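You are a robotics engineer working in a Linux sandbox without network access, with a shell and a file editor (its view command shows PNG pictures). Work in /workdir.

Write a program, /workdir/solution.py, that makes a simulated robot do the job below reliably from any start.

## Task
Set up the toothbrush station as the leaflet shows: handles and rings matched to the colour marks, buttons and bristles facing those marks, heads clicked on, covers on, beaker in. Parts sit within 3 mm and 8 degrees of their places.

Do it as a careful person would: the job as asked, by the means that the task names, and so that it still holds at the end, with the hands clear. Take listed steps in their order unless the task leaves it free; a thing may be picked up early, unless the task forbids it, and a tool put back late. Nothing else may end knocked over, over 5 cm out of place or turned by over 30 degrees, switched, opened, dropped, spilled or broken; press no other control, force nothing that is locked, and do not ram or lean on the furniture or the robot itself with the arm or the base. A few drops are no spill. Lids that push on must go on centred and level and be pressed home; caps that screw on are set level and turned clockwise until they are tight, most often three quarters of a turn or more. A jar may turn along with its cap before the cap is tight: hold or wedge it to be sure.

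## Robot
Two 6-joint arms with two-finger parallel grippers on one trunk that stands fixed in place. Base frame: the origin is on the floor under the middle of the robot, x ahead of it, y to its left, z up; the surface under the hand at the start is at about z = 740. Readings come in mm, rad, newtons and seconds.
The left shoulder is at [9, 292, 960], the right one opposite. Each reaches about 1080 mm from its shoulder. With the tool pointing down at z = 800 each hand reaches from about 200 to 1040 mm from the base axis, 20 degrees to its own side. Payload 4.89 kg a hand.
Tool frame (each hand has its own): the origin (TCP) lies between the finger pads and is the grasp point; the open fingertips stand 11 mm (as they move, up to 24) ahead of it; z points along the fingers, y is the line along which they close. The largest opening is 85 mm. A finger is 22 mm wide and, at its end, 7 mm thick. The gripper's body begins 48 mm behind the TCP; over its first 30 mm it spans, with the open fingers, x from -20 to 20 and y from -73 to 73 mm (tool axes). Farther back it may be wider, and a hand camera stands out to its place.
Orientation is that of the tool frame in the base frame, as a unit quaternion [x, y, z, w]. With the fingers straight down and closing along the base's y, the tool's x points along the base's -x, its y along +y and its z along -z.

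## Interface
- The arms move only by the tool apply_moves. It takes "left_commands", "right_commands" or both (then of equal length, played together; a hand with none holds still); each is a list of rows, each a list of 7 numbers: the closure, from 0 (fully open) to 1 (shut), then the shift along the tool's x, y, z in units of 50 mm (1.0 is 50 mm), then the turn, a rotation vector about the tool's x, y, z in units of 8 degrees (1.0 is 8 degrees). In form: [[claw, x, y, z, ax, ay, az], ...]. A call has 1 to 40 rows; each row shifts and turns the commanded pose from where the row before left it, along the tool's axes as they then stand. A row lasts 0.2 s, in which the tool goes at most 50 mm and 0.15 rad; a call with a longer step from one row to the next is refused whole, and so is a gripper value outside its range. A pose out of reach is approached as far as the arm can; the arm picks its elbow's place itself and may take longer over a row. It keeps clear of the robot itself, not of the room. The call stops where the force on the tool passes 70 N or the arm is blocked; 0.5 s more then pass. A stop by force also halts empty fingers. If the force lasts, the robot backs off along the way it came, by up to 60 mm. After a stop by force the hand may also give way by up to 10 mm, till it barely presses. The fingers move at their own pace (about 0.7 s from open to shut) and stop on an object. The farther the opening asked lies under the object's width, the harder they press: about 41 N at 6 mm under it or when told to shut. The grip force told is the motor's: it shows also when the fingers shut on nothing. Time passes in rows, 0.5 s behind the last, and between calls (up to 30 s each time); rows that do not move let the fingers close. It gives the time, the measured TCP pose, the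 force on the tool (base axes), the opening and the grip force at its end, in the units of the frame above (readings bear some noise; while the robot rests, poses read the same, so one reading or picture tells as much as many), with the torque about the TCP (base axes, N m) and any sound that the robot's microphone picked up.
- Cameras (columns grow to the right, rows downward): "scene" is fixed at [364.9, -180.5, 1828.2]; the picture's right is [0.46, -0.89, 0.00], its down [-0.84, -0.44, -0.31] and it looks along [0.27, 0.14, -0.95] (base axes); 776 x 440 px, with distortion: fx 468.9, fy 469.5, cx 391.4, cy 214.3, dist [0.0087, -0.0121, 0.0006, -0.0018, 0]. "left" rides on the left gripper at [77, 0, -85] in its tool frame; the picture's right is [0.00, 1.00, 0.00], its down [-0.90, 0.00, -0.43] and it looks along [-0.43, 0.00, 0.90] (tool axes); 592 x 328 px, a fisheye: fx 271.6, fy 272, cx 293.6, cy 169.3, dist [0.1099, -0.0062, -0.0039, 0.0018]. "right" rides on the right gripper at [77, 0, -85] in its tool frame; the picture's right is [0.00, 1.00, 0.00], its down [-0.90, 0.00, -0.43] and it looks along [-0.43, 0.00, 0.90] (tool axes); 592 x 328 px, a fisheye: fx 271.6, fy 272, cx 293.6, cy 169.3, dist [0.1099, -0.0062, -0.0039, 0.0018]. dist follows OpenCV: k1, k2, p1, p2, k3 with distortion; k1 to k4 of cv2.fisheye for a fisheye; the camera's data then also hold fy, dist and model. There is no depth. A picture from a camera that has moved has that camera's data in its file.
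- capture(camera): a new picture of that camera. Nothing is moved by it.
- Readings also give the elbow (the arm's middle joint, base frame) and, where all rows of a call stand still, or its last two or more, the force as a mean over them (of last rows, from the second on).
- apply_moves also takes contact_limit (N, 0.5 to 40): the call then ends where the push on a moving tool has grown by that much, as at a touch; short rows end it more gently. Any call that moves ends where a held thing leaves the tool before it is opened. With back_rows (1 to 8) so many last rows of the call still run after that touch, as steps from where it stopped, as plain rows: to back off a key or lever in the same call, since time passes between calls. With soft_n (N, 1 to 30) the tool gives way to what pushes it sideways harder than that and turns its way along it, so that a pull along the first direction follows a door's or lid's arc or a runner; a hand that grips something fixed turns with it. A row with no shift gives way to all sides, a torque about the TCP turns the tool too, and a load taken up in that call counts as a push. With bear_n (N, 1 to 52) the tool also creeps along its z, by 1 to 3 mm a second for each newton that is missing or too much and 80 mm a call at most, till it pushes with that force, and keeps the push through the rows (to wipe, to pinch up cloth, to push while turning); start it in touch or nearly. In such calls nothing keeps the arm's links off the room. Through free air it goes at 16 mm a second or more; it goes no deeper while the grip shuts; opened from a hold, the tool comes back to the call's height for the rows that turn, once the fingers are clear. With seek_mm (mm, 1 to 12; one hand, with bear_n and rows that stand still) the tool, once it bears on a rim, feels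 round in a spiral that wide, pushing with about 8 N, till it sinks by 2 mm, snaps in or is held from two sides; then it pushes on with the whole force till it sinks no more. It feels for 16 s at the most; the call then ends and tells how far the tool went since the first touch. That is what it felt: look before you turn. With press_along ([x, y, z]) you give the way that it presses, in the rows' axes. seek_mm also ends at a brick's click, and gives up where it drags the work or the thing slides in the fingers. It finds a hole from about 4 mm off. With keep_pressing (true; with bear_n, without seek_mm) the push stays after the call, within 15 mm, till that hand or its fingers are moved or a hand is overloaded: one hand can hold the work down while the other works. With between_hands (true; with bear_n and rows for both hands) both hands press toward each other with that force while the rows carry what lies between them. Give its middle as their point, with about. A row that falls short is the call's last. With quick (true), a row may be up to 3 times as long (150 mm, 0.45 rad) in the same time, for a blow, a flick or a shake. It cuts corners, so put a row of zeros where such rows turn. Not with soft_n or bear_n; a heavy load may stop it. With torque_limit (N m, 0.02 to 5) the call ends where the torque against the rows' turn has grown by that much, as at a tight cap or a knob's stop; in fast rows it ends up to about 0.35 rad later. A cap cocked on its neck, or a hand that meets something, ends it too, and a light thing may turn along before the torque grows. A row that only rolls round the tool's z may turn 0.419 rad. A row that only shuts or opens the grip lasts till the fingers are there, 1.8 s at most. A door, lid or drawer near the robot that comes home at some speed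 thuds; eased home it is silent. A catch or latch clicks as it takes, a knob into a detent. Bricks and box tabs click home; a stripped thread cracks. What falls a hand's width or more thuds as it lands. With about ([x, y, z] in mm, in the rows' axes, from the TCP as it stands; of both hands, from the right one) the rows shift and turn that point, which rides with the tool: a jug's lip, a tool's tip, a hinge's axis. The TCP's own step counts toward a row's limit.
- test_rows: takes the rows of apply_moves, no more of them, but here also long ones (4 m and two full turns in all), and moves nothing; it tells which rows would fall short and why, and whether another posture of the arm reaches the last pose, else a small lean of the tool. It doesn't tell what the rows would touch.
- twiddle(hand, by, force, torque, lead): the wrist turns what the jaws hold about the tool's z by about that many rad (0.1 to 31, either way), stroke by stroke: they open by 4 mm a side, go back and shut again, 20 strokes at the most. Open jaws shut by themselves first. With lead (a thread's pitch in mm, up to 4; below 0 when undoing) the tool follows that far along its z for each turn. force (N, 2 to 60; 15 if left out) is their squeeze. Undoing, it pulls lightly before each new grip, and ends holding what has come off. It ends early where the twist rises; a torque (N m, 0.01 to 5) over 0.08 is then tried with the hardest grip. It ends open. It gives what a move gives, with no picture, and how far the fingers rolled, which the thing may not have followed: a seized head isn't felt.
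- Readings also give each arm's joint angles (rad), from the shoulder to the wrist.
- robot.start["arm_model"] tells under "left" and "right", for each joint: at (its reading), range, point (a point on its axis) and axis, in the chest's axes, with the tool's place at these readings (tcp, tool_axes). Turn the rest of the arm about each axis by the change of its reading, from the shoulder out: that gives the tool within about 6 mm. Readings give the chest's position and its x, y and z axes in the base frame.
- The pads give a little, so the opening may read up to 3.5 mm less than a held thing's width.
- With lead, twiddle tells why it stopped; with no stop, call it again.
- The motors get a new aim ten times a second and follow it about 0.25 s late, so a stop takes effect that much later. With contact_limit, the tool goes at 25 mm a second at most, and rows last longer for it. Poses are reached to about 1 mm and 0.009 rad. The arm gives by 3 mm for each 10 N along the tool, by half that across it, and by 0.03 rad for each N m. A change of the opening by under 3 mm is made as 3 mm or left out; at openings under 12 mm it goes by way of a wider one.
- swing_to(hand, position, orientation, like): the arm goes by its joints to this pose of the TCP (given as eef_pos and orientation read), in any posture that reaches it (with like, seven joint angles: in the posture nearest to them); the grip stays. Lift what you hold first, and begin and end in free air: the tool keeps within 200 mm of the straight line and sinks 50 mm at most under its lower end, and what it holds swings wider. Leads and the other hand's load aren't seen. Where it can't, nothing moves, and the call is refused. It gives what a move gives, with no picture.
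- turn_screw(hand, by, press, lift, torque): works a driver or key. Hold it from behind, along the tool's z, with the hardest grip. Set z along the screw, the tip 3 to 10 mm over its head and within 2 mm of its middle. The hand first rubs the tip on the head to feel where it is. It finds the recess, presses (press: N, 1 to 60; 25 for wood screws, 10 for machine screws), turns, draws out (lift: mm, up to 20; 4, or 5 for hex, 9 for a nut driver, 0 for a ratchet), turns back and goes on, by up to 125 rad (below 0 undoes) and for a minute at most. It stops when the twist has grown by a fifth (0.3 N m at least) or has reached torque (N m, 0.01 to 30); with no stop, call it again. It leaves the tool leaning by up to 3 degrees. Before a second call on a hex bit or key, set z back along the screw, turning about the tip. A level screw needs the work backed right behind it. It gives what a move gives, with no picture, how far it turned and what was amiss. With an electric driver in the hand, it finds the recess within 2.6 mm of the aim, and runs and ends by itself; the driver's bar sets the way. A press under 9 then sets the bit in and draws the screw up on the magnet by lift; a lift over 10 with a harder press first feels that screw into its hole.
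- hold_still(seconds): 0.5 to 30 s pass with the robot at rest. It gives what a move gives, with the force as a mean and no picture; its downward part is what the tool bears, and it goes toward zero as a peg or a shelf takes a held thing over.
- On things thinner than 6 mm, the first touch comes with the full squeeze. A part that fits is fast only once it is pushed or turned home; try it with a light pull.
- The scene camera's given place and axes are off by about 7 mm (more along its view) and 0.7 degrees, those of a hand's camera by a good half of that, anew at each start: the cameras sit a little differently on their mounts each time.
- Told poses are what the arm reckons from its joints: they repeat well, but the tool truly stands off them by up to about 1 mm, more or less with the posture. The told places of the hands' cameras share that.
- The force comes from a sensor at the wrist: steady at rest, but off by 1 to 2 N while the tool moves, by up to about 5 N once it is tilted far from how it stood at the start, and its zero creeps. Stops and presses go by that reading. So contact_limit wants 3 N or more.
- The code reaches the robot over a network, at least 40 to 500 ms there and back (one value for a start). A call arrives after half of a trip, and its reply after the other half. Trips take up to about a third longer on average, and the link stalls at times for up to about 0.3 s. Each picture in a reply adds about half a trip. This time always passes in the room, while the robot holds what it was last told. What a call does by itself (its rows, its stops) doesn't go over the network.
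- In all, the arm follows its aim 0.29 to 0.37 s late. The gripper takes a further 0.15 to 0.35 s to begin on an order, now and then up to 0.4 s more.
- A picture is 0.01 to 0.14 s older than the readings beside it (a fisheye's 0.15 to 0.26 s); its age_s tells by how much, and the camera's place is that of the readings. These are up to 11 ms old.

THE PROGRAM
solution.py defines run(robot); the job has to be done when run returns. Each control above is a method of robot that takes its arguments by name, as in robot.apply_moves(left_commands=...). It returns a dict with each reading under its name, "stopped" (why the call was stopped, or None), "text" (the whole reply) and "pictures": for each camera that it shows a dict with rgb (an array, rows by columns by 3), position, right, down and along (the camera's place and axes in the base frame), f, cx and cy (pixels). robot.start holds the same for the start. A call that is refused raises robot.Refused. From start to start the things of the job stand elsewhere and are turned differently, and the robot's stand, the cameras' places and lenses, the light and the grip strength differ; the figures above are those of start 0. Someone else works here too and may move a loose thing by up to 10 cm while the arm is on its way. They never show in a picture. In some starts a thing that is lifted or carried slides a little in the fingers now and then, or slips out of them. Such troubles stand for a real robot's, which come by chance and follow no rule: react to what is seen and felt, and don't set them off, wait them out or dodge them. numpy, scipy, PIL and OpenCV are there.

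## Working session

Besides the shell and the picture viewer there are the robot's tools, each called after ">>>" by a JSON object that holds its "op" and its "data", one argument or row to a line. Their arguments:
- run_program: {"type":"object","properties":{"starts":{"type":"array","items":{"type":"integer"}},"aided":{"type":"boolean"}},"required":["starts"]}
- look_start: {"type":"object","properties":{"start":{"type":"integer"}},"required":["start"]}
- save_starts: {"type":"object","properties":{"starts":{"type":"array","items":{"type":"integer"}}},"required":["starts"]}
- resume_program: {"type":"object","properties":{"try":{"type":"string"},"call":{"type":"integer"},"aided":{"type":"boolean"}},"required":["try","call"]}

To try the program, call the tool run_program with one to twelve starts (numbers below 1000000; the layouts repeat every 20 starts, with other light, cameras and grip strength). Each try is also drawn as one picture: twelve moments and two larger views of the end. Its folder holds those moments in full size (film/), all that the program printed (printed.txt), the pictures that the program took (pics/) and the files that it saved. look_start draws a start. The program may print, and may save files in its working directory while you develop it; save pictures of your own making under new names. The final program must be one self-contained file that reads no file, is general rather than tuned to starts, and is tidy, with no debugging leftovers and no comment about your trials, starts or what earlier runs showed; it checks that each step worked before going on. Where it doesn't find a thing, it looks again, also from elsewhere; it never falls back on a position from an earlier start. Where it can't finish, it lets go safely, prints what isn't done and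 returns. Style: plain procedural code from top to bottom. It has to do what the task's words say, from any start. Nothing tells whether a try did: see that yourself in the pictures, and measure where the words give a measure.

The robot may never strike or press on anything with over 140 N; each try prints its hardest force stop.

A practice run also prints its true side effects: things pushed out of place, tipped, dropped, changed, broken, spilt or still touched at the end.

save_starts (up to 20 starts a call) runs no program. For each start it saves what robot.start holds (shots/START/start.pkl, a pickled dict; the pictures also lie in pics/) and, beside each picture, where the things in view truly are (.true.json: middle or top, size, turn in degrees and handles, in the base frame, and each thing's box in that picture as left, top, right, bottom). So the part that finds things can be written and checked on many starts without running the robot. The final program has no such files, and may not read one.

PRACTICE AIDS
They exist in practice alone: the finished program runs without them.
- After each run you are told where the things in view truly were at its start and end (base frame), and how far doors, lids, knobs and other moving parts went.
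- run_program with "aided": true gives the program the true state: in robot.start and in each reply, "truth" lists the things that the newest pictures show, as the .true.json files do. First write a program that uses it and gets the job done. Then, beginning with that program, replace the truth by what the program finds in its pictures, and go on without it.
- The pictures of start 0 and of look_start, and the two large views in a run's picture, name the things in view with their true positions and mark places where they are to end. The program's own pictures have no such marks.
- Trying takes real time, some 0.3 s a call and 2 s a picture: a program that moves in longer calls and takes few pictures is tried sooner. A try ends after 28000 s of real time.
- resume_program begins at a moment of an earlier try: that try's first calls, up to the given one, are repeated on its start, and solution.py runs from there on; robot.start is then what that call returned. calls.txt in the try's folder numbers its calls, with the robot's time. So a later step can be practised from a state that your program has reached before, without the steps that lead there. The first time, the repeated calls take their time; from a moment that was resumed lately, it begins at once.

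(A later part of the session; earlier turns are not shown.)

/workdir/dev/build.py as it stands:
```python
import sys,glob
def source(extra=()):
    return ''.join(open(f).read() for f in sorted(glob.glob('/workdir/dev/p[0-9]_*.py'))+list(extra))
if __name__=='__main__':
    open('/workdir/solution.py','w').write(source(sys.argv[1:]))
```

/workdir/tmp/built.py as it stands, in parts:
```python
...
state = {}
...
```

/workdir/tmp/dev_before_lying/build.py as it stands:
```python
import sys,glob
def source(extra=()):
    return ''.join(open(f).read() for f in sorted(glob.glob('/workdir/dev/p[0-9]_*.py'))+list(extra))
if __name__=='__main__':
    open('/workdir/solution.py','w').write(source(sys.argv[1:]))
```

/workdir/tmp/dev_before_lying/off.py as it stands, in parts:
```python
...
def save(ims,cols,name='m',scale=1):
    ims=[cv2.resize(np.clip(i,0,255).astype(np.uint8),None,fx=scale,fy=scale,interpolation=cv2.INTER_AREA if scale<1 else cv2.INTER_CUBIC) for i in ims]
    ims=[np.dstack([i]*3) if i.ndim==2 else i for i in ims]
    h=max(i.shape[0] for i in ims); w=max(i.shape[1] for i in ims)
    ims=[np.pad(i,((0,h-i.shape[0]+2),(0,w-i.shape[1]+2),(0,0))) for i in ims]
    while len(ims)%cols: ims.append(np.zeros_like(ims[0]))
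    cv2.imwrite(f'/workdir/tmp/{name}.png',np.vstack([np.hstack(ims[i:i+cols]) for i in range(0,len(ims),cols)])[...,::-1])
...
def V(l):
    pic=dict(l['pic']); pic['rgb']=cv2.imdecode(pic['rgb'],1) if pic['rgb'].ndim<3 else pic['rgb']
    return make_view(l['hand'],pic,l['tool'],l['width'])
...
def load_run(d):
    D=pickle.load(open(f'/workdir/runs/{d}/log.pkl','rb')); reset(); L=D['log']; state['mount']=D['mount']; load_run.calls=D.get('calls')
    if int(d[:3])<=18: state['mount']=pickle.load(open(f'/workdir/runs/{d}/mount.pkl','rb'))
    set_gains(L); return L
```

```bash
cd /workdir && cat dev/p6*.py
```

```text
# ---------------------------------------------------------------- getting about

def rise(robot, hand, height, **options):
    place, axes = tool_pose(hand)
    return move(robot, hand, (at_height(place, height), axes), **options)


def park(robot, hand):
    if hand not in state["parked"]:
        if tool_pose(hand)[0][2] < LOOK_HEIGHT - 5:
            rise(robot, hand, TRAVEL_HEIGHT, rest=0)
        move(robot, hand, (np.array([470.0, 530.0 * SIDE[hand], 1080.0]), pointing_down(0)), rest=0)
        state["parked"].add(hand)


def travel(robot, hand, place, axes, hanging=0.0):
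    """Brings the tool to a pose from above, with the other arm out of the way. What it holds hangs that far down."""
    park(robot, "left" if hand == "right" else "right")
    state["parked"].discard(hand)
    here, turned = tool_pose(hand)
    height = TRAVEL_HEIGHT if hanging else LOOK_HEIGHT
    goals = [(at_height(here, height), turned)] if here[2] < height - 5 else []
    if hanging:
        way = np.linspace(here, place, 40)[:, None, :2] + rim(0, 35)[::4, :2]
        if heights_over(way).max() > TRAVEL_HEIGHT - hanging - 12 - TABLE:
            nearer = min(here[0], place[0], 700.0)
            goals += [(np.array([nearer, here[1], height]), turned), (np.array([nearer, place[1], height]), axes)]
    if place[2] < height:
        goals.append((at_height(place, height), axes))
    return move(robot, hand, *goals, (place, axes), step=35.0 if hanging else 45.0)


def look_from(robot, hand, place, axes):
    travel(robot, hand, place, axes)
    if state["opening"][hand] < 85:
        set_fingers(robot, hand, 85.0)
    return look(robot, hand)


def look_around(robot, hand, target, turns, pitch=8, height=LOOK_HEIGHT):
    """Views of the target from several sides."""
    heading = posture(hand, target, FINGERS_DOWN)[0]
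    now = lean_and_yaw(hand, *tool_pose(hand))[1] - heading
    return [look_from(robot, hand, *viewing_pose(hand, target, height, heading + yaw, pitch))
            for yaw in (turns if abs(now - turns[0]) <= abs(now - turns[-1]) else turns[::-1])]


# ---------------------------------------------------------------- keeping track of the things

WANTED = ([("handle", colour) for colour in COLOURS] + [("ring", colour) for colour in COLOURS]
          + [("head", None)] * 4 + [("cover", None)] * 4 + [("beaker", None)])
SURE = {"handle": 0.28, "ring": 0.33, "head": 0.3, "cover": 0.35, "beaker": 0.3}
SURE_LYING = {"handle": 0.35, "ring": 0.45, "head": 0.5, "cover": 0.4, "beaker": 0.3}


def new_thing(kind, colour, solid, pose=None):
    """Notes a thing. Its pose is None while it is held or missing; its slot is the place in the base where it stands."""
    state["things"].append({"kind": kind, "colour": colour, "solid": solid, "pose": pose, "slot": None,
                            "home": False, "done": False, "tries": 0, "not at": None})
    return state["things"][-1]


def loose_parts():
    return [thing for thing in state["things"] if thing["kind"] in SURE and thing["slot"] is None]


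def is_possible(part, pose):
    """Whether the part could rest in this pose: on something, and not inside another known thing."""
    middle, support = middle_of(part["solid"], pose), TABLE
    for other in state["things"]:
        if other is not part and other["pose"]:
            points = placed(other["pose"], points_of(other["solid"]))
            if footprint(points, middle[None, :2], 2)[0]:
                support = max(support, points[:, 2].max())
    return placed(pose, points_of(part["solid"]))[:, 2].min() - 6 < support < min(middle[2], pose[0][2] + 3)


def is_seen(part, pose, views):
    return agreement(views, part["solid"], pose, 1.2) > (SURE_LYING if is_lying(pose) else SURE)[part["kind"]]


def search(part, views, area, fallen=False):
    """Looks for a standing part in the area, or for one that may have fallen; notes its pose if it is found."""
    kind, colour, solid, rack = part["kind"], part["colour"], part["solid"], state["rack"]["pose"]
    poses = find_standing(views, kind, colour, area)
    if fallen:
        poses += [pose for ground in (RACK_TOP, BASE_TOP) for pose in find_standing(views, kind, colour, area, ground)]
        poses += [pose for ground in (0.0, BASE_TOP) for pose in find_lying(views, kind, colour, area, ground)]
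        if poses and kind in ("head", "cover"):
            middles = np.array([middle_of(solid, pose) for pose in poses])
            poses = list(itertools.compress(poses, TABLE + bulk_over(middles) < middles[:, 2] + 2))
    pegs = [joined(rack, upright((x, 0), 0, RACK_TOP)) for x in PEGS] if kind == "head" and rack else []
    ranked, not_at, part["not at"] = [], part["not at"], None
    for bonus, pose in [(0.25, pose) for pose in pegs] + [(0.0, pose) for pose in poses]:
        near = nearest_views(views, middle_of(solid, pose), 4)
        if near and is_possible(part, pose) and (not_at is None or np.linalg.norm(pose[0] - not_at) > 10):
            ranked.append((agreement(near, solid, pose, 1.2) + bonus, pose, near))
    for _, pose, near in sorted(ranked, key=lambda entry: -entry[0]):
        pose = with_yaw(near, kind, colour, pose)
        if is_seen(part, pose, near):
            part.update(pose=pose, slot=None, home=False)
            return True
    return False


def follow(part, views, fallen=False):
    """Checks that a loose part is where it was, or finds it nearby."""
    solid, pose = part["solid"], part["pose"]
    near = nearest_views(views, middle_of(solid, pose))
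    if len(near) < 2:
        return False
    pose = fit_lying(near, solid, pose, (3, 1.5, 1)) if is_lying(pose) else fit(near, solid, pose, (3, 3, 0, 0, 0, 0), (3, 1.5, 1))
    if is_seen(part, pose, near):
        part["pose"] = pose
        return True
    return search(part, views, area_around(pose[0], 130), fallen)


def follow_fixture(fixture, views):
    """Checks that the base or the rack is where it was, or finds it nearby; what stands in it goes along."""
    old = fixture["pose"]
    pose = fit(views, fixture["solid"], old, (3, 3, 0, 0, 0, 1), (3, 1.5, 0.8))
    if agreement(views, fixture["solid"], pose, 1.2) < 0.3:
        finder = find_rack if fixture["kind"] == "rack" else find_base
        pose = finder(views, area_around(old[0], 280))
        if pose is None or agreement(views, fixture["solid"], pose, 1.5) < 0.3:
            return False
        if fixture["kind"] == "rack" and abs(wrap(yaw_of(pose[1]) - yaw_of(old[1]))) > 90:
            pose = pose[0], pose[1] @ turn([0, 0, 180])
    outline = placed(old, fixture["solid"][0][1])
    for thing in state["things"]:
        if thing["pose"] and thing is not fixture and footprint(outline, thing["pose"][0][None, :2])[0]:
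            thing["pose"] = joined(pose, relative(old, thing["pose"]))
    fixture["pose"] = pose
    return True


def survey_views(robot, round_number):
    """Views of the whole table, from other sides in each round."""
    axes = pointing_down((0, 40, -40)[round_number % 3], -10)
    return [look_from(robot, hand, np.array([x, y * SIDE[hand] + 20, 1065.0]), axes) for hand in ("right", "left")
            for x, y in ((480, 140), (480, 490), (650, 380), (650, 40), (800, 130), (800, 430))]


def fingertip_sighting(view):
    """The fingertips as a solid, with a view that is free only along their inner edges."""
    y, z = view["opening"] / 2, finger_reach(view["opening"]) - 1.4
    free = np.zeros_like(view["free"])
    for side in (-y, y):
        for ends in ([(7, side, z), (-8, side, z)], [(-11, side, z - 4), (-11, side, z - 24)]):
            a, b = project(view, placed(view["tool"], ends))
            across = unit(b - a)[::-1] * [12, -12]
            cv2.fillConvexPoly(free, np.int32([a + across, b + across, b - across, a - across]), 1)
    return dict(view, free=free), [("dark", box((-10.6, 11.4), (side, side * 1.15), (z - 30, z))) for side in (-y, y)]


def measure_mount(hand, views):
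    """Measures how the hand's camera sits on its mount, from how its views show the base and the fingertips."""
    base, tips = state["base"], []

    def sightings_of(values):
        mount, pose = state["mount"][hand] + values[6:], nudged(base["pose"], base["pose"], values)
        return ([(shifted(view, mount), base["solid"], pose) for view in views]
                + [(shifted(view, mount), solid, view["tool"]) for view, solid in tips])

    for reaches in ((12, 8, 5, 3, 2, 1), (2.5, 1.5, 1, 1)):
        values = settle(sightings_of, (5, 5, 1, 0, 0, 3, 5, 5, 5, 1, 1, 1), reaches)
        base["pose"] = nudged(base["pose"], base["pose"], values)
        state["mount"][hand] = state["mount"][hand] + values[6:]
        tips = [fingertip_sighting(mounted(view)) for view in views]
    base["pose"] = upright(base["pose"][0], yaw_of(base["pose"][1]))


def calibrate(robot, hand, views):
    """Looks at the base from all round to calibrate the hand's camera; returns the new views."""
    target = placed(state["base"]["pose"], UP * BASE_TOP)
    more = []
    for yaw, pitch in ((-140, -10), (-70, 15), (0, 28), (70, 15), (140, -10)):
        more += look_around(robot, hand, target, [yaw], pitch, 1020.0)
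    measure_mount(hand, [view for view in views if view["hand"] == hand] + more)
    return more


def survey(robot):
    """Finds the base, calibrates both cameras on it, and finds all the parts and obstacles."""
    for round_number in range(3):
        views = survey_views(robot, round_number)
        pose = find_base(views)
        if pose:
            break
    else:
        return False
    state["marks"] = read_marks(views, pose)
    state["base"] = new_thing("base", None, base_solid(state["marks"]), pose)
    for hand in ("left", "right"):
        views += calibrate(robot, hand, views)
    views = [mounted(view) for view in views]
    carve(views)
    state["rack"] = new_thing("rack", None, RACK, find_rack(views[:12]))
    for kind, colour in WANTED:
        search(new_thing(kind, colour, solid_of(kind, colour)), views[:12], WORK_AREA)
    return True


def look_again(robot, round_number):
    """Surveys the table anew, for the things that are not where they were."""
    views = survey_views(robot, round_number)
    follow_fixture(state["base"], views)
    if not (state["rack"]["pose"] and follow_fixture(state["rack"], views)):
        state["rack"]["pose"] = find_rack(views)
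    carve(views)
    for part in loose_parts():
        if part["pose"] and not follow(part, views, fallen=True):
            part["pose"] = None
    for part in loose_parts():
        if not part["pose"]:
            search(part, views, WORK_AREA, fallen=True)


def check_up_on(robot, hand, part):
    """Looks at a loose part from several sides, and at all that stands around it. Returns the views that found it."""
    target = middle_of(part["solid"], part["pose"])
    views = look_around(robot, hand, target, np.array([-55, 0, 55]) + (0, 28, -28)[part["tries"] % 3])
    carve(views, area_around(target, 180))
    if part["kind"] == "head" and state["rack"]["pose"]:
        follow_fixture(state["rack"], views)
    for other in loose_parts():
        if other is not part and other["pose"] and np.linalg.norm(other["pose"][0] - target) < 200:
            follow(other, views)
    in_doubt = part["slot"] is None and (part["tries"] > 0 or is_lying(part["pose"]))
    part["tries"] += 1
    if not (in_doubt and search(part, views, area_around(target, 130), fallen=True) or follow(part, views, fallen=True)):
        part.update({"pose": None, "slot": None, "home": False, "not at": part["pose"][0]})
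        return []
    part["pose"] = with_yaw(views, part["kind"], part["colour"], part["pose"])
    if part["kind"] == "handle" and not is_lying(part["pose"]):
        target = middle_of(part["solid"], part["pose"])
        heading = posture(hand, target, FINGERS_DOWN)[0]
        faces = sorted((wrap(yaw_of(part["pose"][1]) + side - heading) for side in (90, -90)), key=abs, reverse=True)
        for yaw in (faces[0], faces[1], faces[0] - 35 * np.sign(faces[0]), faces[1] - 35 * np.sign(faces[1])):
            if button_seen(views, part["colour"], part["pose"]) < 0.5:
                views += look_around(robot, hand, target, [np.clip(yaw, -150, 150)], 15)
                part["pose"] = with_yaw(views, "handle", part["colour"], part["pose"])
    return views
```

```bash
cd /workdir && cat dev/p7*.py; cat dev/t_slip.py; cat dev/off.py; cat tmp/brief.py; cat tmp/e5.py
```

```text
# ---------------------------------------------------------------- picking up and holding

def let_go(robot, part, plan):
    set_fingers(robot, plan["hand"], open_width(part["kind"], plan["width"]))
    state["holding"] = None


def over_top(part):
    """How far the tool has to rise from its grip until the fingertips are over the part's top."""
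    if is_lying(part["pose"]):
        return GRIPS[part["kind"]][1]
    return length_of(part["solid"]) - GRIPS[part["kind"]][0] + 24


def pick_up(robot, part, plan, views):
    """Goes down to a part, looking at it on the way, and grips it. Returns its pose in the tool frame."""
    hand, kind, solid = plan["hand"], part["kind"], shaded(part["solid"])
    close_views = []
    let_go(robot, part, plan)
    for lift in (over_top(part) + 55, over_top(part) + 10, 0):
        place, axes = tool_on(part["pose"], kind, plan)
        if not close_views:
            stopped = travel(robot, hand, place + UP * lift, axes)
        else:
            above = at_height(place, tool_pose(hand)[0][2]), axes
            stopped = move(robot, hand, above, (place + UP * lift, axes), step=5.0, contact_limit=4)
        close_views.append(look(robot, hand))
        pose = refined(views, close_views, part, part["pose"])
        if stopped or agreement(close_views[-1:], solid, pose, 1.0) < 0.25:
            return None
        part["pose"] = pose
    place, axes = tool_on(part["pose"], kind, plan)
    shift, twist = relative(tool_pose(hand), (place, axes))
    if np.linalg.norm(shift[:2]) > 1.3 or np.linalg.norm(turn_of(twist)) > 2:
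        move(robot, hand, (place, axes), step=2.0, contact_limit=4)
    if abs(set_fingers(robot, hand, plan["width"] - GRIPS[kind][2]) - plan["width"]) > (4.5 if "along" in plan else 2.2):
        let_go(robot, part, plan)
        return None
    view = look(robot, hand)
    place, axes = relative(view["tool"], part["pose"])
    pose = fit([view], solid, joined(view["tool"], (place * [1, 0, 1], axes)), (0.3, 0.3, 0, 0, 0, 0), (1.2, 0.7))
    part.update(pose=None, slot=None)
    held = relative(view["tool"], pose)
    state.update(holding=(part, plan, held), snapped=False)
    return held


def is_holding(hand):
    return state["reading"][hand + "_gripper_width"] > state["opening"][hand] + 1.3


def measure_held(view, part, held):
    """The pose of the held part in the tool frame: as it was, unless the view shows that it slid or swung."""
    tool, solid = view["tool"], shaded(part["solid"])
    pads = placed(tool, UP * 12), pointing_down(yaw_of(tool[1]))
    known = joined(tool, held)
    best, to_beat = known, agreement([view], solid, known, 0.6) * 1.15 + 0.05
    for slide, swing in [(slide, 0) for slide in (0, -5, 5, 10, 15, 20, 26)] + [(0, swing) for swing in (-12, -5, 5, 12)]:
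        start = nudged(known, pads, np.array([0, 0, slide, 0, swing, 0.0]))
        pose = fit([view], solid, start, (0, 0.2, 4, 0, 2, 0), (3, 1.5, 0.7), pads)
        share = agreement([view], solid, pose, 0.6)
        if share > to_beat:
            best, to_beat = pose, share
    return relative(tool, best)


# ---------------------------------------------------------------- putting in place

# For each kind, in the leaflet's order: how high its foot ends over the handle's foot (the beaker's: over the table).
LIFTS = {"handle": 0.0, "ring": 118.0, "head": 127.0, "cover": 118.0, "beaker": 22.0}
# For each fit: the heights over its place from which and to which a part is lowered, the heights between which
# it stops once the fit guides it, and the step by which it feels for the fit.
FITS = {"handle": (24, -1.5, -5, 13, 1.2), "ring": (35, -1.5, -5, 5.5, 1.6), "head": (26, 6, 8, 18.5, 1.2),
        "cover": (83, 55, 50, 60, 1.2), "cover over ring": (12.5, -1.5, -5, 5, 0.9), "beaker": (16, -1.5, -5, 7.5, 1.6)}
SEARCH = np.array([(0, 0), (1, 0), (-1, 0), (0, 1), (0, -1), (2, 0), (-2, 0), (1, 1), (-1, -1), (1, -1), (-1, 1), (0, 0)], float)


def stack_of(slot):
    return [thing for thing in state["things"] if thing["slot"] == slot]


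def place_for(kind, slot):
    """The pose in which a part is to end, by the base alone."""
    spot = (SEAT, 0, LIFTS[kind]) if kind == "beaker" else (SOCKETS[slot], 0, 14 + LIFTS[kind])
    return joined(state["base"]["pose"], (np.array(spot), np.eye(3)))


def measure_goal(views, kind, slot):
    """The pose in which a part is to end, from close views of the handle that takes it, which may lean in its socket."""
    goal = place_for(kind, slot)
    if kind in ("handle", "beaker") or not views:
        return goal
    solid = [(paint, points + UP * LIFTS[thing["kind"]]) for thing in stack_of(slot) for paint, points in shaded(thing["solid"])]
    solid[0] = solid[0][0], np.maximum(solid[0][1], [-99, -99, 30])
    foot = fit(views, solid, place_for("handle", slot), (0.2, 0.2, 0, 1, 1, 0), (2.5, 1.2, 0.6))
    return at_height(placed(foot, UP * (145 if kind == "head" else 127)), goal[0][2]), goal[1]


def tool_for(goal, held, lift, shift=(0.0, 0.0)):
    """The tool pose that holds the part so high over the goal, shifted along and across the fingers."""
    place, axes = joined(goal, inverse(held))
    across = unit(axes[:, 1] * [1, 1, 0])
    return place + UP * lift + np.cross(UP, across) * shift[0] + across * shift[1], axes


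def height_over(goal, hand, held):
    return placed(tool_pose(hand), held[0])[2] - goal[0][2]


def bring_over(robot, part, plan, slot, held):
    """Carries the part to just over its place. Returns that place, if it was found, and the part's pose in the hand."""
    hand, kind, base = plan["hand"], part["kind"], state["base"]
    spin = turn([0, 0, plan["last yaw"] - plan["yaw"]])
    views = []
    rise(robot, hand, tool_pose(hand)[0][2] + 30, step=8.0, rest=0)
    for _ in range(9):
        if not is_holding(hand):
            break
        goal = measure_goal(views[1:], kind, slot)
        goal = goal[0], goal[1] @ spin
        if len(views) == 3:
            return goal, held
        if views:
            move(robot, hand, tool_for(goal, held, ENTRY[kind] + (30 if len(views) == 1 else 7)), step=5.0, contact_limit=5)
        else:
            place, axes = tool_for(goal, held, 0)
            travel(robot, hand, at_height(place, TRAVEL_HEIGHT), axes, hanging=held[0][2])
        if is_holding(hand):
            view = look(robot, hand)
            held, before = measure_held(view, part, held), base["pose"]
            views.append(without(view, part["solid"], joined(view["tool"], held)))
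            if not follow_fixture(base, views[-2:]) or np.linalg.norm(base["pose"][0] - before[0]) > 6:
                views = []
    return None, held


def feel_down(robot, part, hand, goal, held, fit_name):
    """Lowers the part gently, a little further aside each time it meets a rim. Tells whether the fit now guides it."""
    start, aim, lowest, highest, step = FITS[fit_name]
    for shift in SEARCH * step:
        move(robot, hand, tool_for(goal, held, start, shift), step=3.0, contact_limit=5)
        move(robot, hand, tool_for(goal, held, aim, shift), step=1.5, contact_limit=4)
        if is_holding(hand):
            held = measure_held(look(robot, hand), part, held)
        height = height_over(goal, hand, held)
        if lowest < height < highest or state["snapped"]:
            return True, held
        if not is_holding(hand):
            break
        rise(robot, hand, tool_pose(hand)[0][2] + max(3, start - height), step=5.0)
    return False, held


def lower_into_place(robot, part, hand, goal, held):
    """Tells whether the part could be lowered into its fit. A cover has to pass the bristles first, and then the ring."""
    if part["kind"] != "cover":
        return feel_down(robot, part, hand, goal, held, part["kind"])
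    bristles = goal[0] - 1.5 * state["base"]["pose"][1][:, 1], goal[1]
    guided, held = feel_down(robot, part, hand, bristles, held, "cover")
    if guided:
        move(robot, hand, tool_for(goal, held, 40), step=3.0, contact_limit=5, rest=0)
        _, held = feel_down(robot, part, hand, goal, held, "cover over ring")
    return guided, held


def press(robot, hand, force):
    """Presses straight down, unless the head has snapped home already; tells whether it has."""
    if not state["snapped"]:
        play(robot, hand, [[closure(hand), 0, 0, 0, 0, 0, 0]] * 10, bear_n=force, press_along=(-UP @ tool_pose(hand)[1]).tolist())
    return state["snapped"]


def click_home(robot, part, plan, goal):
    """Pushes a head down its shaft until it snaps: by its stem, and if that is not enough, with the fingertips on its top."""
    hand = plan["hand"]
    if press(robot, hand, 28) or press(robot, hand, 35):
        return
    let_go(robot, part, plan)
    axes = pointing_down(yaw_of(tool_pose(hand)[1]))
    top = goal[0] + UP * (length_of(HEAD) + finger_reach(0))
    rise(robot, hand, top[2] + 25, step=10.0)
    set_fingers(robot, hand, 0)
    move(robot, hand, (top + UP * 25, axes))
    if move(robot, hand, (top + UP * 2, axes), step=2.0, contact_limit=4) and not press(robot, hand, 42):
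        press(robot, hand, 52)
    rise(robot, hand, top[2] + 20, step=10.0)


def true_up(robot, part, hand, goal, held):
    """Turns a gripped part, which is home, to face its mark. A head turns its handle along, so they share the error."""
    place, axes = joined(tool_pose(hand), held)
    twist = wrap(yaw_of(goal[1]) - yaw_of(axes)) * (0.5 if part["kind"] == "head" else 1.0)
    move(robot, hand, tool_for((place, turn([0, 0, twist]) @ axes), held, 0))


def inspect(robot, part, hand, goal):
    """Backs off from a part that was let go at the goal, looking at it. Returns its pose; None if it is not there."""
    close_views = [look(robot, hand)]
    for lift in (10, 55):
        rise(robot, hand, max(tool_pose(hand)[0][2] + 10, goal[0][2] + length_of(part["solid"]) + 24 + lift), step=15.0)
        close_views.insert(0, look(robot, hand))
    far_views = look_around(robot, hand, middle_of(part["solid"], goal), (-55, 55))
    views, solid = far_views + close_views, shaded(part["solid"])
    poses = [fit(views, solid, (goal[0] + UP * lift, goal[1]), (1, 1, 3, 0, 0, 0), (3, 1.5, 0.7)) for lift in (0, 4.5, 9, 15, 21)]
    pose = max(poses, key=lambda pose: agreement(views, solid, pose, 1.0))
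    if agreement(views, solid, pose, 1.2) < 0.2:
        return None
    pose = refined(far_views, close_views, part, pose)
    if part["kind"] == "handle" and button_seen(views, part["colour"], pose) < -0.25:
        return pose[0], pose[1] @ turn([0, 0, 180])
    return pose


def put_down(robot, part, plan, held):
    """Puts the held part on a free place of the table."""
    hand = plan["hand"]
    if is_holding(hand):
        goal = plan_rest(part, plan, held)
        travel(robot, hand, *tool_for(goal, held, 45), hanging=np.linalg.norm(held[0]))
    if is_holding(hand):
        held = measure_held(look(robot, hand), part, held)
        move(robot, hand, tool_for(goal, held, 30), tool_for(goal, held, -6), step=2.0, contact_limit=3)
        part["pose"] = goal
    let_go(robot, part, plan)
    rise(robot, hand, tool_pose(hand)[0][2] + 30, step=8.0, rest=0)


def plan_for(part, slot, hands=tuple(SIDE)):
    if is_lying(part["pose"]):
        return plan_lift(part, hands)
    return plan_move(part, place_for(part["kind"], slot), stack_of(slot), hands)


def install(robot, part, slot, hand):
    """Stands a fallen part up, brings a part to its place, or sets it right there, and notes how it stands then."""
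    kind = part["kind"]
    views = check_up_on(robot, hand, part)
    goal = place_for(kind, slot)
    plan = views and plan_for(part, slot, [hand])
    held = plan and pick_up(robot, part, plan, views)
    if not held:
        return
    if "along" in plan:
        put_down(robot, part, plan, held)
        return
    was_home = part["home"]
    if was_home:
        true_up(robot, part, hand, goal, held)
    else:
        goal, held = bring_over(robot, part, plan, slot, held)
        guided, held = lower_into_place(robot, part, hand, goal, held) if goal else (False, held)
        if not guided:
            put_down(robot, part, plan, held)
            return
        if kind == "head":
            click_home(robot, part, plan, goal)
    let_go(robot, part, plan)
    part["pose"] = inspect(robot, part, hand, goal)
    if part["pose"]:
        shift, axes = relative(goal, part["pose"])
        twist = abs(yaw_of(axes)) if kind in GRIP_YAWS else 0.0
        part["slot"] = slot
        part["home"] = (was_home or state["snapped"]) if kind == "head" else np.linalg.norm(shift) < 3.5 and twist < 30
        part["done"] = part["home"] and twist < (8 if was_home else 5)


# ---------------------------------------------------------------- the job

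def open_slots(kind):
    slots = [len(SOCKETS)] if kind == "beaker" else range(len(SOCKETS))
    return [slot for slot in slots if not any(thing["kind"] == kind and thing["done"] for thing in stack_of(slot))]


def next_job(kind):
    """Of the parts of this kind and the places open for them: a part, its slot and the hand for it."""
    jobs = []
    for slot in open_slots(kind):
        parts = [thing for thing in stack_of(slot) if thing["kind"] == kind] or [
            thing for thing in stack_of(None) if thing["kind"] == kind and thing["pose"]
            and (thing["colour"] is None or thing["colour"] == state["marks"][slot])]
        plans = [(plan_for(part, slot), part, slot) for part in parts]
        plans = [(plan["merit"] - 10 * part["tries"], plan, part, slot) for plan, part, slot in plans if plan]
        if plans:
            jobs.append(max(plans, key=lambda job: job[0]))
    if not jobs:
        return None
    _, plan, part, slot = (max if kind in ("handle", "ring") else min)(jobs, key=lambda job: job[0])
    return part, slot, plan["hand"]


def do_step(robot, kind):
    """Puts all the parts of one kind in place; tells whether that worked."""
    surveys = 0
    for _ in range(24):
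        job = next_job(kind)
        if job:
            install(robot, *job)
        elif open_slots(kind) and surveys < 4:
            look_again(robot, surveys)
            surveys += 1
        else:
            break
    return not open_slots(kind)


def run(robot):
    start_up(robot)
    try:
        if survey(robot):
            for kind in LIFTS:
                if not do_step(robot, kind):
                    break
    except robot.Refused as refusal:
        print(f"The robot refused a move: {refusal}")
    if state["holding"]:
        put_down(robot, *state["holding"])
    for hand in SIDE:
        park(robot, hand)
    for kind in LIFTS:
        if open_slots(kind):
            print(f"Not done: {len(open_slots(kind))} {kind}(s) not in place.")


DROPS={'handle':1,'ring':1,'head':2,'cover':1,'beaker':1}
_bring=bring_over
def bring_over(robot,part,plan,slot,held):
    kind=part['kind']; hand=plan['hand']
    rng=CTX.setdefault('rng',np.random.default_rng(int(abs(robot.start['left_eef_pos'][0]*10))))
    if not DROPS[kind] or part.get('dropped'): return _bring(robot,part,plan,slot,held)
    DROPS[kind]-=1; part['dropped']=True
    here=tool_pose(hand); there=tool_for(place_for(kind,slot),held,0)
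    poses=path(hand,here,[(here[0]+UP*30,here[1])],8.0)+path(hand,(here[0]+UP*30,here[1]),[(at_height(here[0],TRAVEL_HEIGHT),here[1]),(at_height(there[0],TRAVEL_HEIGHT),there[1])],35.0)
    n=int(rng.integers(6,min(len(poses),17)))
    place,axes=here; rows=[]
    for i,(p,a) in enumerate(poses[:n+3]):
        sw=turn_of(axes.T@a); sw*=min(1,8.4/(np.linalg.norm(sw)+1e-9))
        rows.append([closure(hand) if i<n-2 else 1-open_width(kind,plan['width'])/85,*(axes.T@(p-place)/50).tolist(),*(sw/8).tolist()]); place,axes=p,axes@turn(sw)
    state['opening'][hand]=open_width(kind,plan['width']); play(robot,hand,rows)
    P('DROP',nm(part),'from',here[0],'at',poses[n][0])
    return None,held
# offline helpers
import sys,glob,pickle,json,time
sys.path.insert(0,'/workdir/dev')
import build
exec(compile(build.source(),'/workdir/tmp/built.py','exec')); open('/workdir/tmp/built.py','w').write(build.source())
np.set_printoptions(precision=2,suppress=True,linewidth=200)
def reset():
    class R: start=pickle.load(open('/workdir/shots/0/start.pkl','rb'))
    start_up(R)
reset()
def survey_log(s): return pickle.load(open(sorted(glob.glob(f'/workdir/runs/0[01][089]_start{s}/log.pkl'))[0],'rb'))
def view_of(l): return make_view(l['hand'],l['pic'],l['tool'],l['width'])
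def truth_of(log):
    T={}
    for l in log:
        for t in l['truth'] or []: T[(t['name'],tuple(t['centre']))]=t
    return list(T.values())
def save(ims,cols,name='m',scale=1):
    ims=[cv2.resize(np.clip(i,0,255).astype(np.uint8),None,fx=scale,fy=scale,interpolation=cv2.INTER_AREA if scale<1 else cv2.INTER_CUBIC) for i in ims]
    ims=[np.dstack([i]*3) if i.ndim==2 else i for i in ims]
    h=max(i.shape[0] for i in ims); w=max(i.shape[1] for i in ims)
    ims=[np.pad(i,((0,h-i.shape[0]+2),(0,w-i.shape[1]+2),(0,0))) for i in ims]
    while len(ims)%cols: ims.append(np.zeros_like(ims[0]))
    cv2.imwrite(f'/workdir/tmp/{name}.png',np.vstack([np.hstack(ims[i:i+cols]) for i in range(0,len(ims),cols)])[...,::-1])
def draw(v,solid,pose,crop=None,sc=4,reach=.7,im=None):
    E=find_edges(v,solid,pose,reach); uv=project(v,placed(pose,E[0]))
    c=project(v,placed(pose,np.vstack([p for _,p in solid]))); c=((c.min(0)+c.max(0))/2).astype(int)
    x0,y0=(c-crop if crop else (0,0)); w,h=(2*crop,2*crop) if crop else (592,328)
    M=np.array([[sc,0,-x0*sc],[0,sc,-y0*sc]],float)
    im=cv2.warpAffine(np.clip(v['rgb'],0,255).astype(np.uint8),M,(int(w*sc),int(h*sc)),flags=cv2.INTER_CUBIC)
    for p,q,wt in zip(uv,E[1],E[3]):
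        cv2.circle(im,tuple(((p-[x0,y0])*sc).round().astype(int).tolist()),0,(255,0,0),-1)
        if wt>.2: cv2.circle(im,tuple(((q-[x0,y0])*sc).round().astype(int).tolist()),0,(255,255,0),-1)
    return im
def cal_views(s):
    reset(); state['mount']=dict(pickle.load(open('/workdir/dev/cal20.pkl','rb'))[s]); log=survey_log(s)
    return [view_of(l) for l in log],truth_of(log)
def kind_of(t):
    n=t['name']
    for k in ('handle','ring','head','cover','beaker'):
        if ' '+k in n: return k,(n.split()[0] if k in('handle','ring') else None)
    return 'base',None
def residuals(V,S,p,R=None,reach=1.0):
    R={} if R is None else R
    for v in V:
        E=find_edges(v,S,p,reach); e=-misses(v,p,E)*np.linalg.norm(placed(p,E[0])-v['place'],axis=1)/272
        zs=np.unique(np.vstack([q for _,q in S])[:,2].round(1)); zs=zs if len(zs)<12 else zs[(zs<50)]
        for q,ee,w in zip(E[0],e,E[3]):
            k=np.argmin(abs(zs-q[2])); key=(float(zs[k]),'rim') if abs(zs[k]-q[2])<.06 else (float(q[2]//15*15+7.5),'side')
            R.setdefault(key+(int(np.hypot(*q[:2])/4),) if key[1]=='rim' and len(S)>1 and S[0][0]!='any' and abs(q[2]-8.5)<1 else key,[]).append((ee,w))
    return R
def show_res(R): print('   '+'; '.join(f'{k} n{len(a)} w{a[:,1].mean():.2f} {np.median(a[a[:,1]>.3,0]):+.2f}' for k in sorted(R) for a in [np.array(R[k])] if (a[:,1]>.3).sum()>8).replace("'",""))
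def V(l):
    pic=dict(l['pic']); pic['rgb']=cv2.imdecode(pic['rgb'],1) if pic['rgb'].ndim<3 else pic['rgb']
    return make_view(l['hand'],pic,l['tool'],l['width'])
def set_gains(L):
    for h in SIDE:
        state['gains'][h]=np.ones(3); balance_colours(V([l for l in L if l['hand']==h][0]))
def load_run(d):
    D=pickle.load(open(f'/workdir/runs/{d}/log.pkl','rb')); reset(); L=D['log']; state['mount']=D['mount']; load_run.calls=D.get('calls')
    if int(d[:3])<=18: state['mount']=pickle.load(open(f'/workdir/runs/{d}/mount.pkl','rb'))
    set_gains(L); return L
# brief.py RUN : only the installs that are not plain successes
import sys,re
for r in sys.argv[1:]:
    txt=open(f'/workdir/runs/{r}/out.txt').read(); print('#####',r)
    for b in re.split(r'(?m)^(?=== |survey|end t|Traceback)',txt):
        if b.startswith('survey'): print(b.split('\n')[0][:150], 'MISSING' if 'None' in b else ''); continue
        if not b.strip() or ('-> True' in b and 'true_up' not in b and '!!' not in b): continue
        if 'DROP' in b: print(' '.join(re.search(r'DROP.*',b)[0].split())); continue
        o=[]
        for l in b.strip().split('\n'):
            l=' '.join(l.split()); l=re.sub(r'\[ ','[',l); l=re.sub(r'(\d\d\d)\.\d*',r'\1',l); l=re.sub(r' t \d+| home False| ag| slot \d|== install ','',l)
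            if l.startswith(('goal','held')): continue
            o.append(l[:130])
        print(' | '.join(o))
exec(open('/workdir/dev/off.py').read())
D=pickle.load(open('tmp/surveys.pkl','rb'))
_bf=best_fixture
def best_fixture(views,solid,starts,least):
    poses=[fit(views, solid, start, (5, 5, 0, 0, 0, 3), (8, 5, 3, 1.5)) for start in starts]
    print('  ',np.array([agreement(views,solid,p,3) for p in poses]),end='')
    return _bf(views,solid,starts,least)
for r,(L,T,m) in list(D.items())[int(sys.argv[1])::2]:
    reset(); set_gains(L); vs=[V(l) for l in L[:12]]
    tb=[t for t in T if 'base' in t['name']][0]
    print(r,end=''); p=find_base(vs); print(' err',p[0][:2]-tb['centre'][:2],'%.0f'%wrap(yaw_of(p[1])-tb['yaw']),end='')
    state['marks']=read_marks(vs,p); state['base']=new_thing('base',None,base_solid(state['marks']),p)
    vs=[V(l) for l in L]
    for h in ('left','right'): measure_mount(h,[v for v in vs if v['hand']==h])
    vs=[mounted(v) for v in vs[:12]]
    state['rack']=new_thing('rack',None,RACK,find_rack(vs))
    bad=[]
    for k,c in WANTED:
        t=new_thing(k,c,solid_of(k,c)); 
        if not search(t,vs,WORK_AREA): bad.append((k,c,None)); continue
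        e=min([np.linalg.norm(q['centre'][:2]-t['pose'][0][:2]) for q in T if ' '+k in q['name'] and (not c or c in q['name'])] or [0])
        if e>3 and not(k=='head' and e>30): bad.append((k,c,round(e)))
    print(' dm %.1f'%max(abs(state['mount'][h]-m[h])[:3].max() for h in SIDE),bad,flush=True)
    if r.endswith('42'): pickle.dump(state['mount'],open('tmp/mount42.pkl','wb'))
```

```bash
cd /workdir && ls runs | tail -12; ls runs/025_start47 | head; cat > tmp/k47.py <<'E'
import pickle,numpy as np
np.set_printoptions(precision=0,suppress=True,linewidth=200)
D=pickle.load(open('runs/025_start47/log.pkl','rb')); L=D['log']
last=None
for i,l in enumerate(L[:225]):
    cs=sorted([(int(t['centre'][0]),int(t['centre'][1]),int(t['tilt'])) for t in l['truth'] or [] if ' cover' in t['name']])
    for c in cs:
        pass
    key=set((a//6,b//6,t>20) for a,b,t in cs)
    if last is None: last=set()
    new=key-last
    if new: print(i,l['call'],l['tag'],l['hand'],l['tool'][0],[c for c in cs if (c[0]//6,c[1]//6,c[2]>20) in new]); last|=key
# last time each seen
for x,y in ((839,-97),(833,-153)):
    s=[i for i,l in enumerate(L[:230]) if any(' cover' in t['name'] and np.hypot(t['centre'][0]-x,t['centre'][1]-y)<8 for t in l['truth'] or [])]
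    print((x,y),'last seen',s[-3:], [L[i]['call'] for i in s[-3:]])
E
python3 tmp/k47.py; grep -n "DROP\|!!" runs/025_start47/out.txt | cut -c1-170 | head -30
```

```text
022_start33
023_start40
023_start41
023_start42
023_start43
023_start44
025_start1008
025_start42
025_start45
025_start46
025_start47
025_start48
calls.txt
film
film.png
log.pkl
out.txt
pics
printed.txt
solution.py
0 3 survey right [ 479. -120. 1065.] [(675, -36, 0), (833, -153, 0), (839, -97, 0), (913, 106, 0)]
219 514 check_up_on right [ 605. -142. 1015.] [(943, 38, 90)]
(839, -97) last seen [216, 217, 218] [504, 506, 508]
(833, -153) last seen [227, 228, 229] [532, 534, 537]
6:      !! call 64 t 158.80 install [ 624.8  326.4 1065.5] F [0.  0.3 0.5] w 38.00  thud
7:DROP handle pink from [612.7 400.8 858.5] at [ 617.2  375.7 1065. ]
52:      !! call 300 t 646.50 install [ 658.5  187.8 1064.2] F [-0.1  0.6  1. ] w 33.20  thud
53:DROP ring purple from [650.2 204.9 766.9] at [ 653.4  199.7 1065. ]
88:      !! call 490 t 1022.50 install [ 714.1  -62.1 1065. ] F [-0.4  0.1  0.6] w 28.00  thud
89:DROP head from [ 668.2 -118.4  780. ] at [ 690.5  -90.7 1065. ]
95:      !! call 509 t 1071.10 install [ 763.   -25.9 1064.7] F [-0.1 -0.2  0.4] w 28.00  thud
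96:DROP head from [ 673.1 -173.7  779.4] at [ 727.1  -85.9 1065. ]
158:      !! call 801 t 1743.40 install [ 709.1  -10.5 1064. ] F [0.1 0.2 0.7] w 36.80  thud
159:DROP cover from [676.  -36.8 816.4] at [ 695.9  -21.1 1065. ]
```

```bash
cd /workdir && head -c 2500 runs/025_start1008/out.txt; cat > tmp/g1.py <<'E'
exec(open('/workdir/dev/off.py').read())
L=load_run('025_start1008'); print(state['gains'],len(L))
idx=[i for i,l in enumerate(L) if l['tag']=='pick_up']; print(idx[:30])
ims=[V(L[i])['rgb'] for i in (0,6,idx[-1]-1,idx[-1],idx[-1]-3,idx[-2])]
save(ims,2)
E
python3 tmp/g1.py
```

```text
survey True mount {'left': array([ 1.2,  2.8,  1.8, -0.1,  0.2, -0. ]), 'right': array([ 0.6, -0.5, -6. , -0.2,  0.1,  0. ])}
   base err[ 0.2 -0.5  0. ] yaw-0; rack ; handle green err[0.3 0.6 0.5] yaw-1; handle orange err[-0.1  0.8  0.5] yaw-2; handle purple err[ 0.1 -0.4  0.5] yaw+3; handle pink err[-0.2 -0.3  0.5] yaw-2; ring green err[ 0.2 -0.4  0.5]; ring orange err[-0.2  0.7  0.5]; ring purple err[-0.1 -0.   0.5]; ring pink err[0.1 0.3 0.5]; head err[-0.6 -0.2  0. ] yaw-1; head ; head err[-0.   0.1  0. ] yaw-6; head ; cover err[ 0.1 -0.7  0. ]; cover err[ 0.7 -0.2  0. ]; cover err[0.3 0.3 0. ]; cover err[-0.2 -0.2  0. ]; beaker err[ 0.7 -0.3  0. ]
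== install handle pink slot 3 call 47 t 83.20 [869.8 317.7 740. ] left 
  check #25 4 err[-0.3 -0.3  0.5] yaw-1 ag 0.43 button 0.6
  pick #26 None w 37.60 0.10 None [180, 180, 0] clear 49.00
   -> False home False
== install handle green slot 0 call 59 t 139.60 [529.3 199.6 740. ] left 
  check #29 3 err[0.1 0.2 0.5] yaw-1 ag 0.62 button 0.6
  pick #33 [ -1.    0.1 119.4] w 26.80 44.50 err[ 0.4  0.2 -0.5] yaw-0 [180, 180, 0] clear 49.00
DROP handle green from [529.  199.9 859.4] at [ 529.   199.9 1006.5]
  put_down #33 None None tooltilt 0
   -> False home False
== install handle orange slot 1 call 78 t 175.90 [412.8 327.9 740. ] left 
  check #36 3 err[0.2 0.5 0.5] yaw+3 ag 0.56 button 0.9
  pick #40 [ -1.7  -0.3 118.9] w 26.80 37.30 err[-0.1  0.5 -0.5] yaw+1 [0, 0, 0] clear 49.00
    goal [0. 0. 0.] base err[0.3 0.1 0. ] yaw-0
  lowered #44 True 1.10 pecks 1
  placed #49 [-0.4  0.4 -0.1] twist 3.2 err[-0.4  0.   0.4] yaw+1
   -> True home True
== install handle purple slot 2 call 115 t 244.60 [819.1  78.6 740. ] left 
  check #52 3 err[-0.1 -0.2  0.5] yaw+0 ag 0.60 button 1.5
  pick #56 [  0.1   0.  118.5] w 26.80 45.20 err[ 0.2  0.6 -0.5] yaw+0 [180, 180, 0] clear 23.06
    goal [0. 0. 0.] base err[ 0.2 -0.3  0. ] yaw-0
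  lowered #60 True 0.40 pecks 1
  placed #65 [-0.5 -0.6 -0.3] twist 0.0 err[ 0.6 -0.6  0.2] yaw-0
   -> True home True
== install handle pink slot 3 call 151 t 314.30 [869.7 317.7 740. ] left 
  check #68 3 err[-0.5 -0.1  0.5] yaw+2 ag 0.49 button 0.8
  pick #69 None w 38.40 0.20 None [180, 180, 0] clear 31.05
   -> False home False
== install handle pink slot 3 call 160 t 331.80 [869.5 317.9 740. ] left 
  check #73 4 err[-0.7 -0.4  0.5] yaw+2 ag 0.38 button 0.6
  pick #74 None w 38.40 0.00 None [180, 180, 0] clear 31.05
   -> False home False
== install handle pink slot 3 call 172 t 358{'left': array([0.96, 1.  , 1.02]), 'right': array([0.94, 1.  , 1.01])} 173
[26, 30, 31, 32, 33, 37, 38, 39, 40, 53, 54, 55, 56, 69, 74, 81, 86, 91, 98, 102, 107, 114, 119, 126, 131, 135, 140, 147, 151, 156]
```

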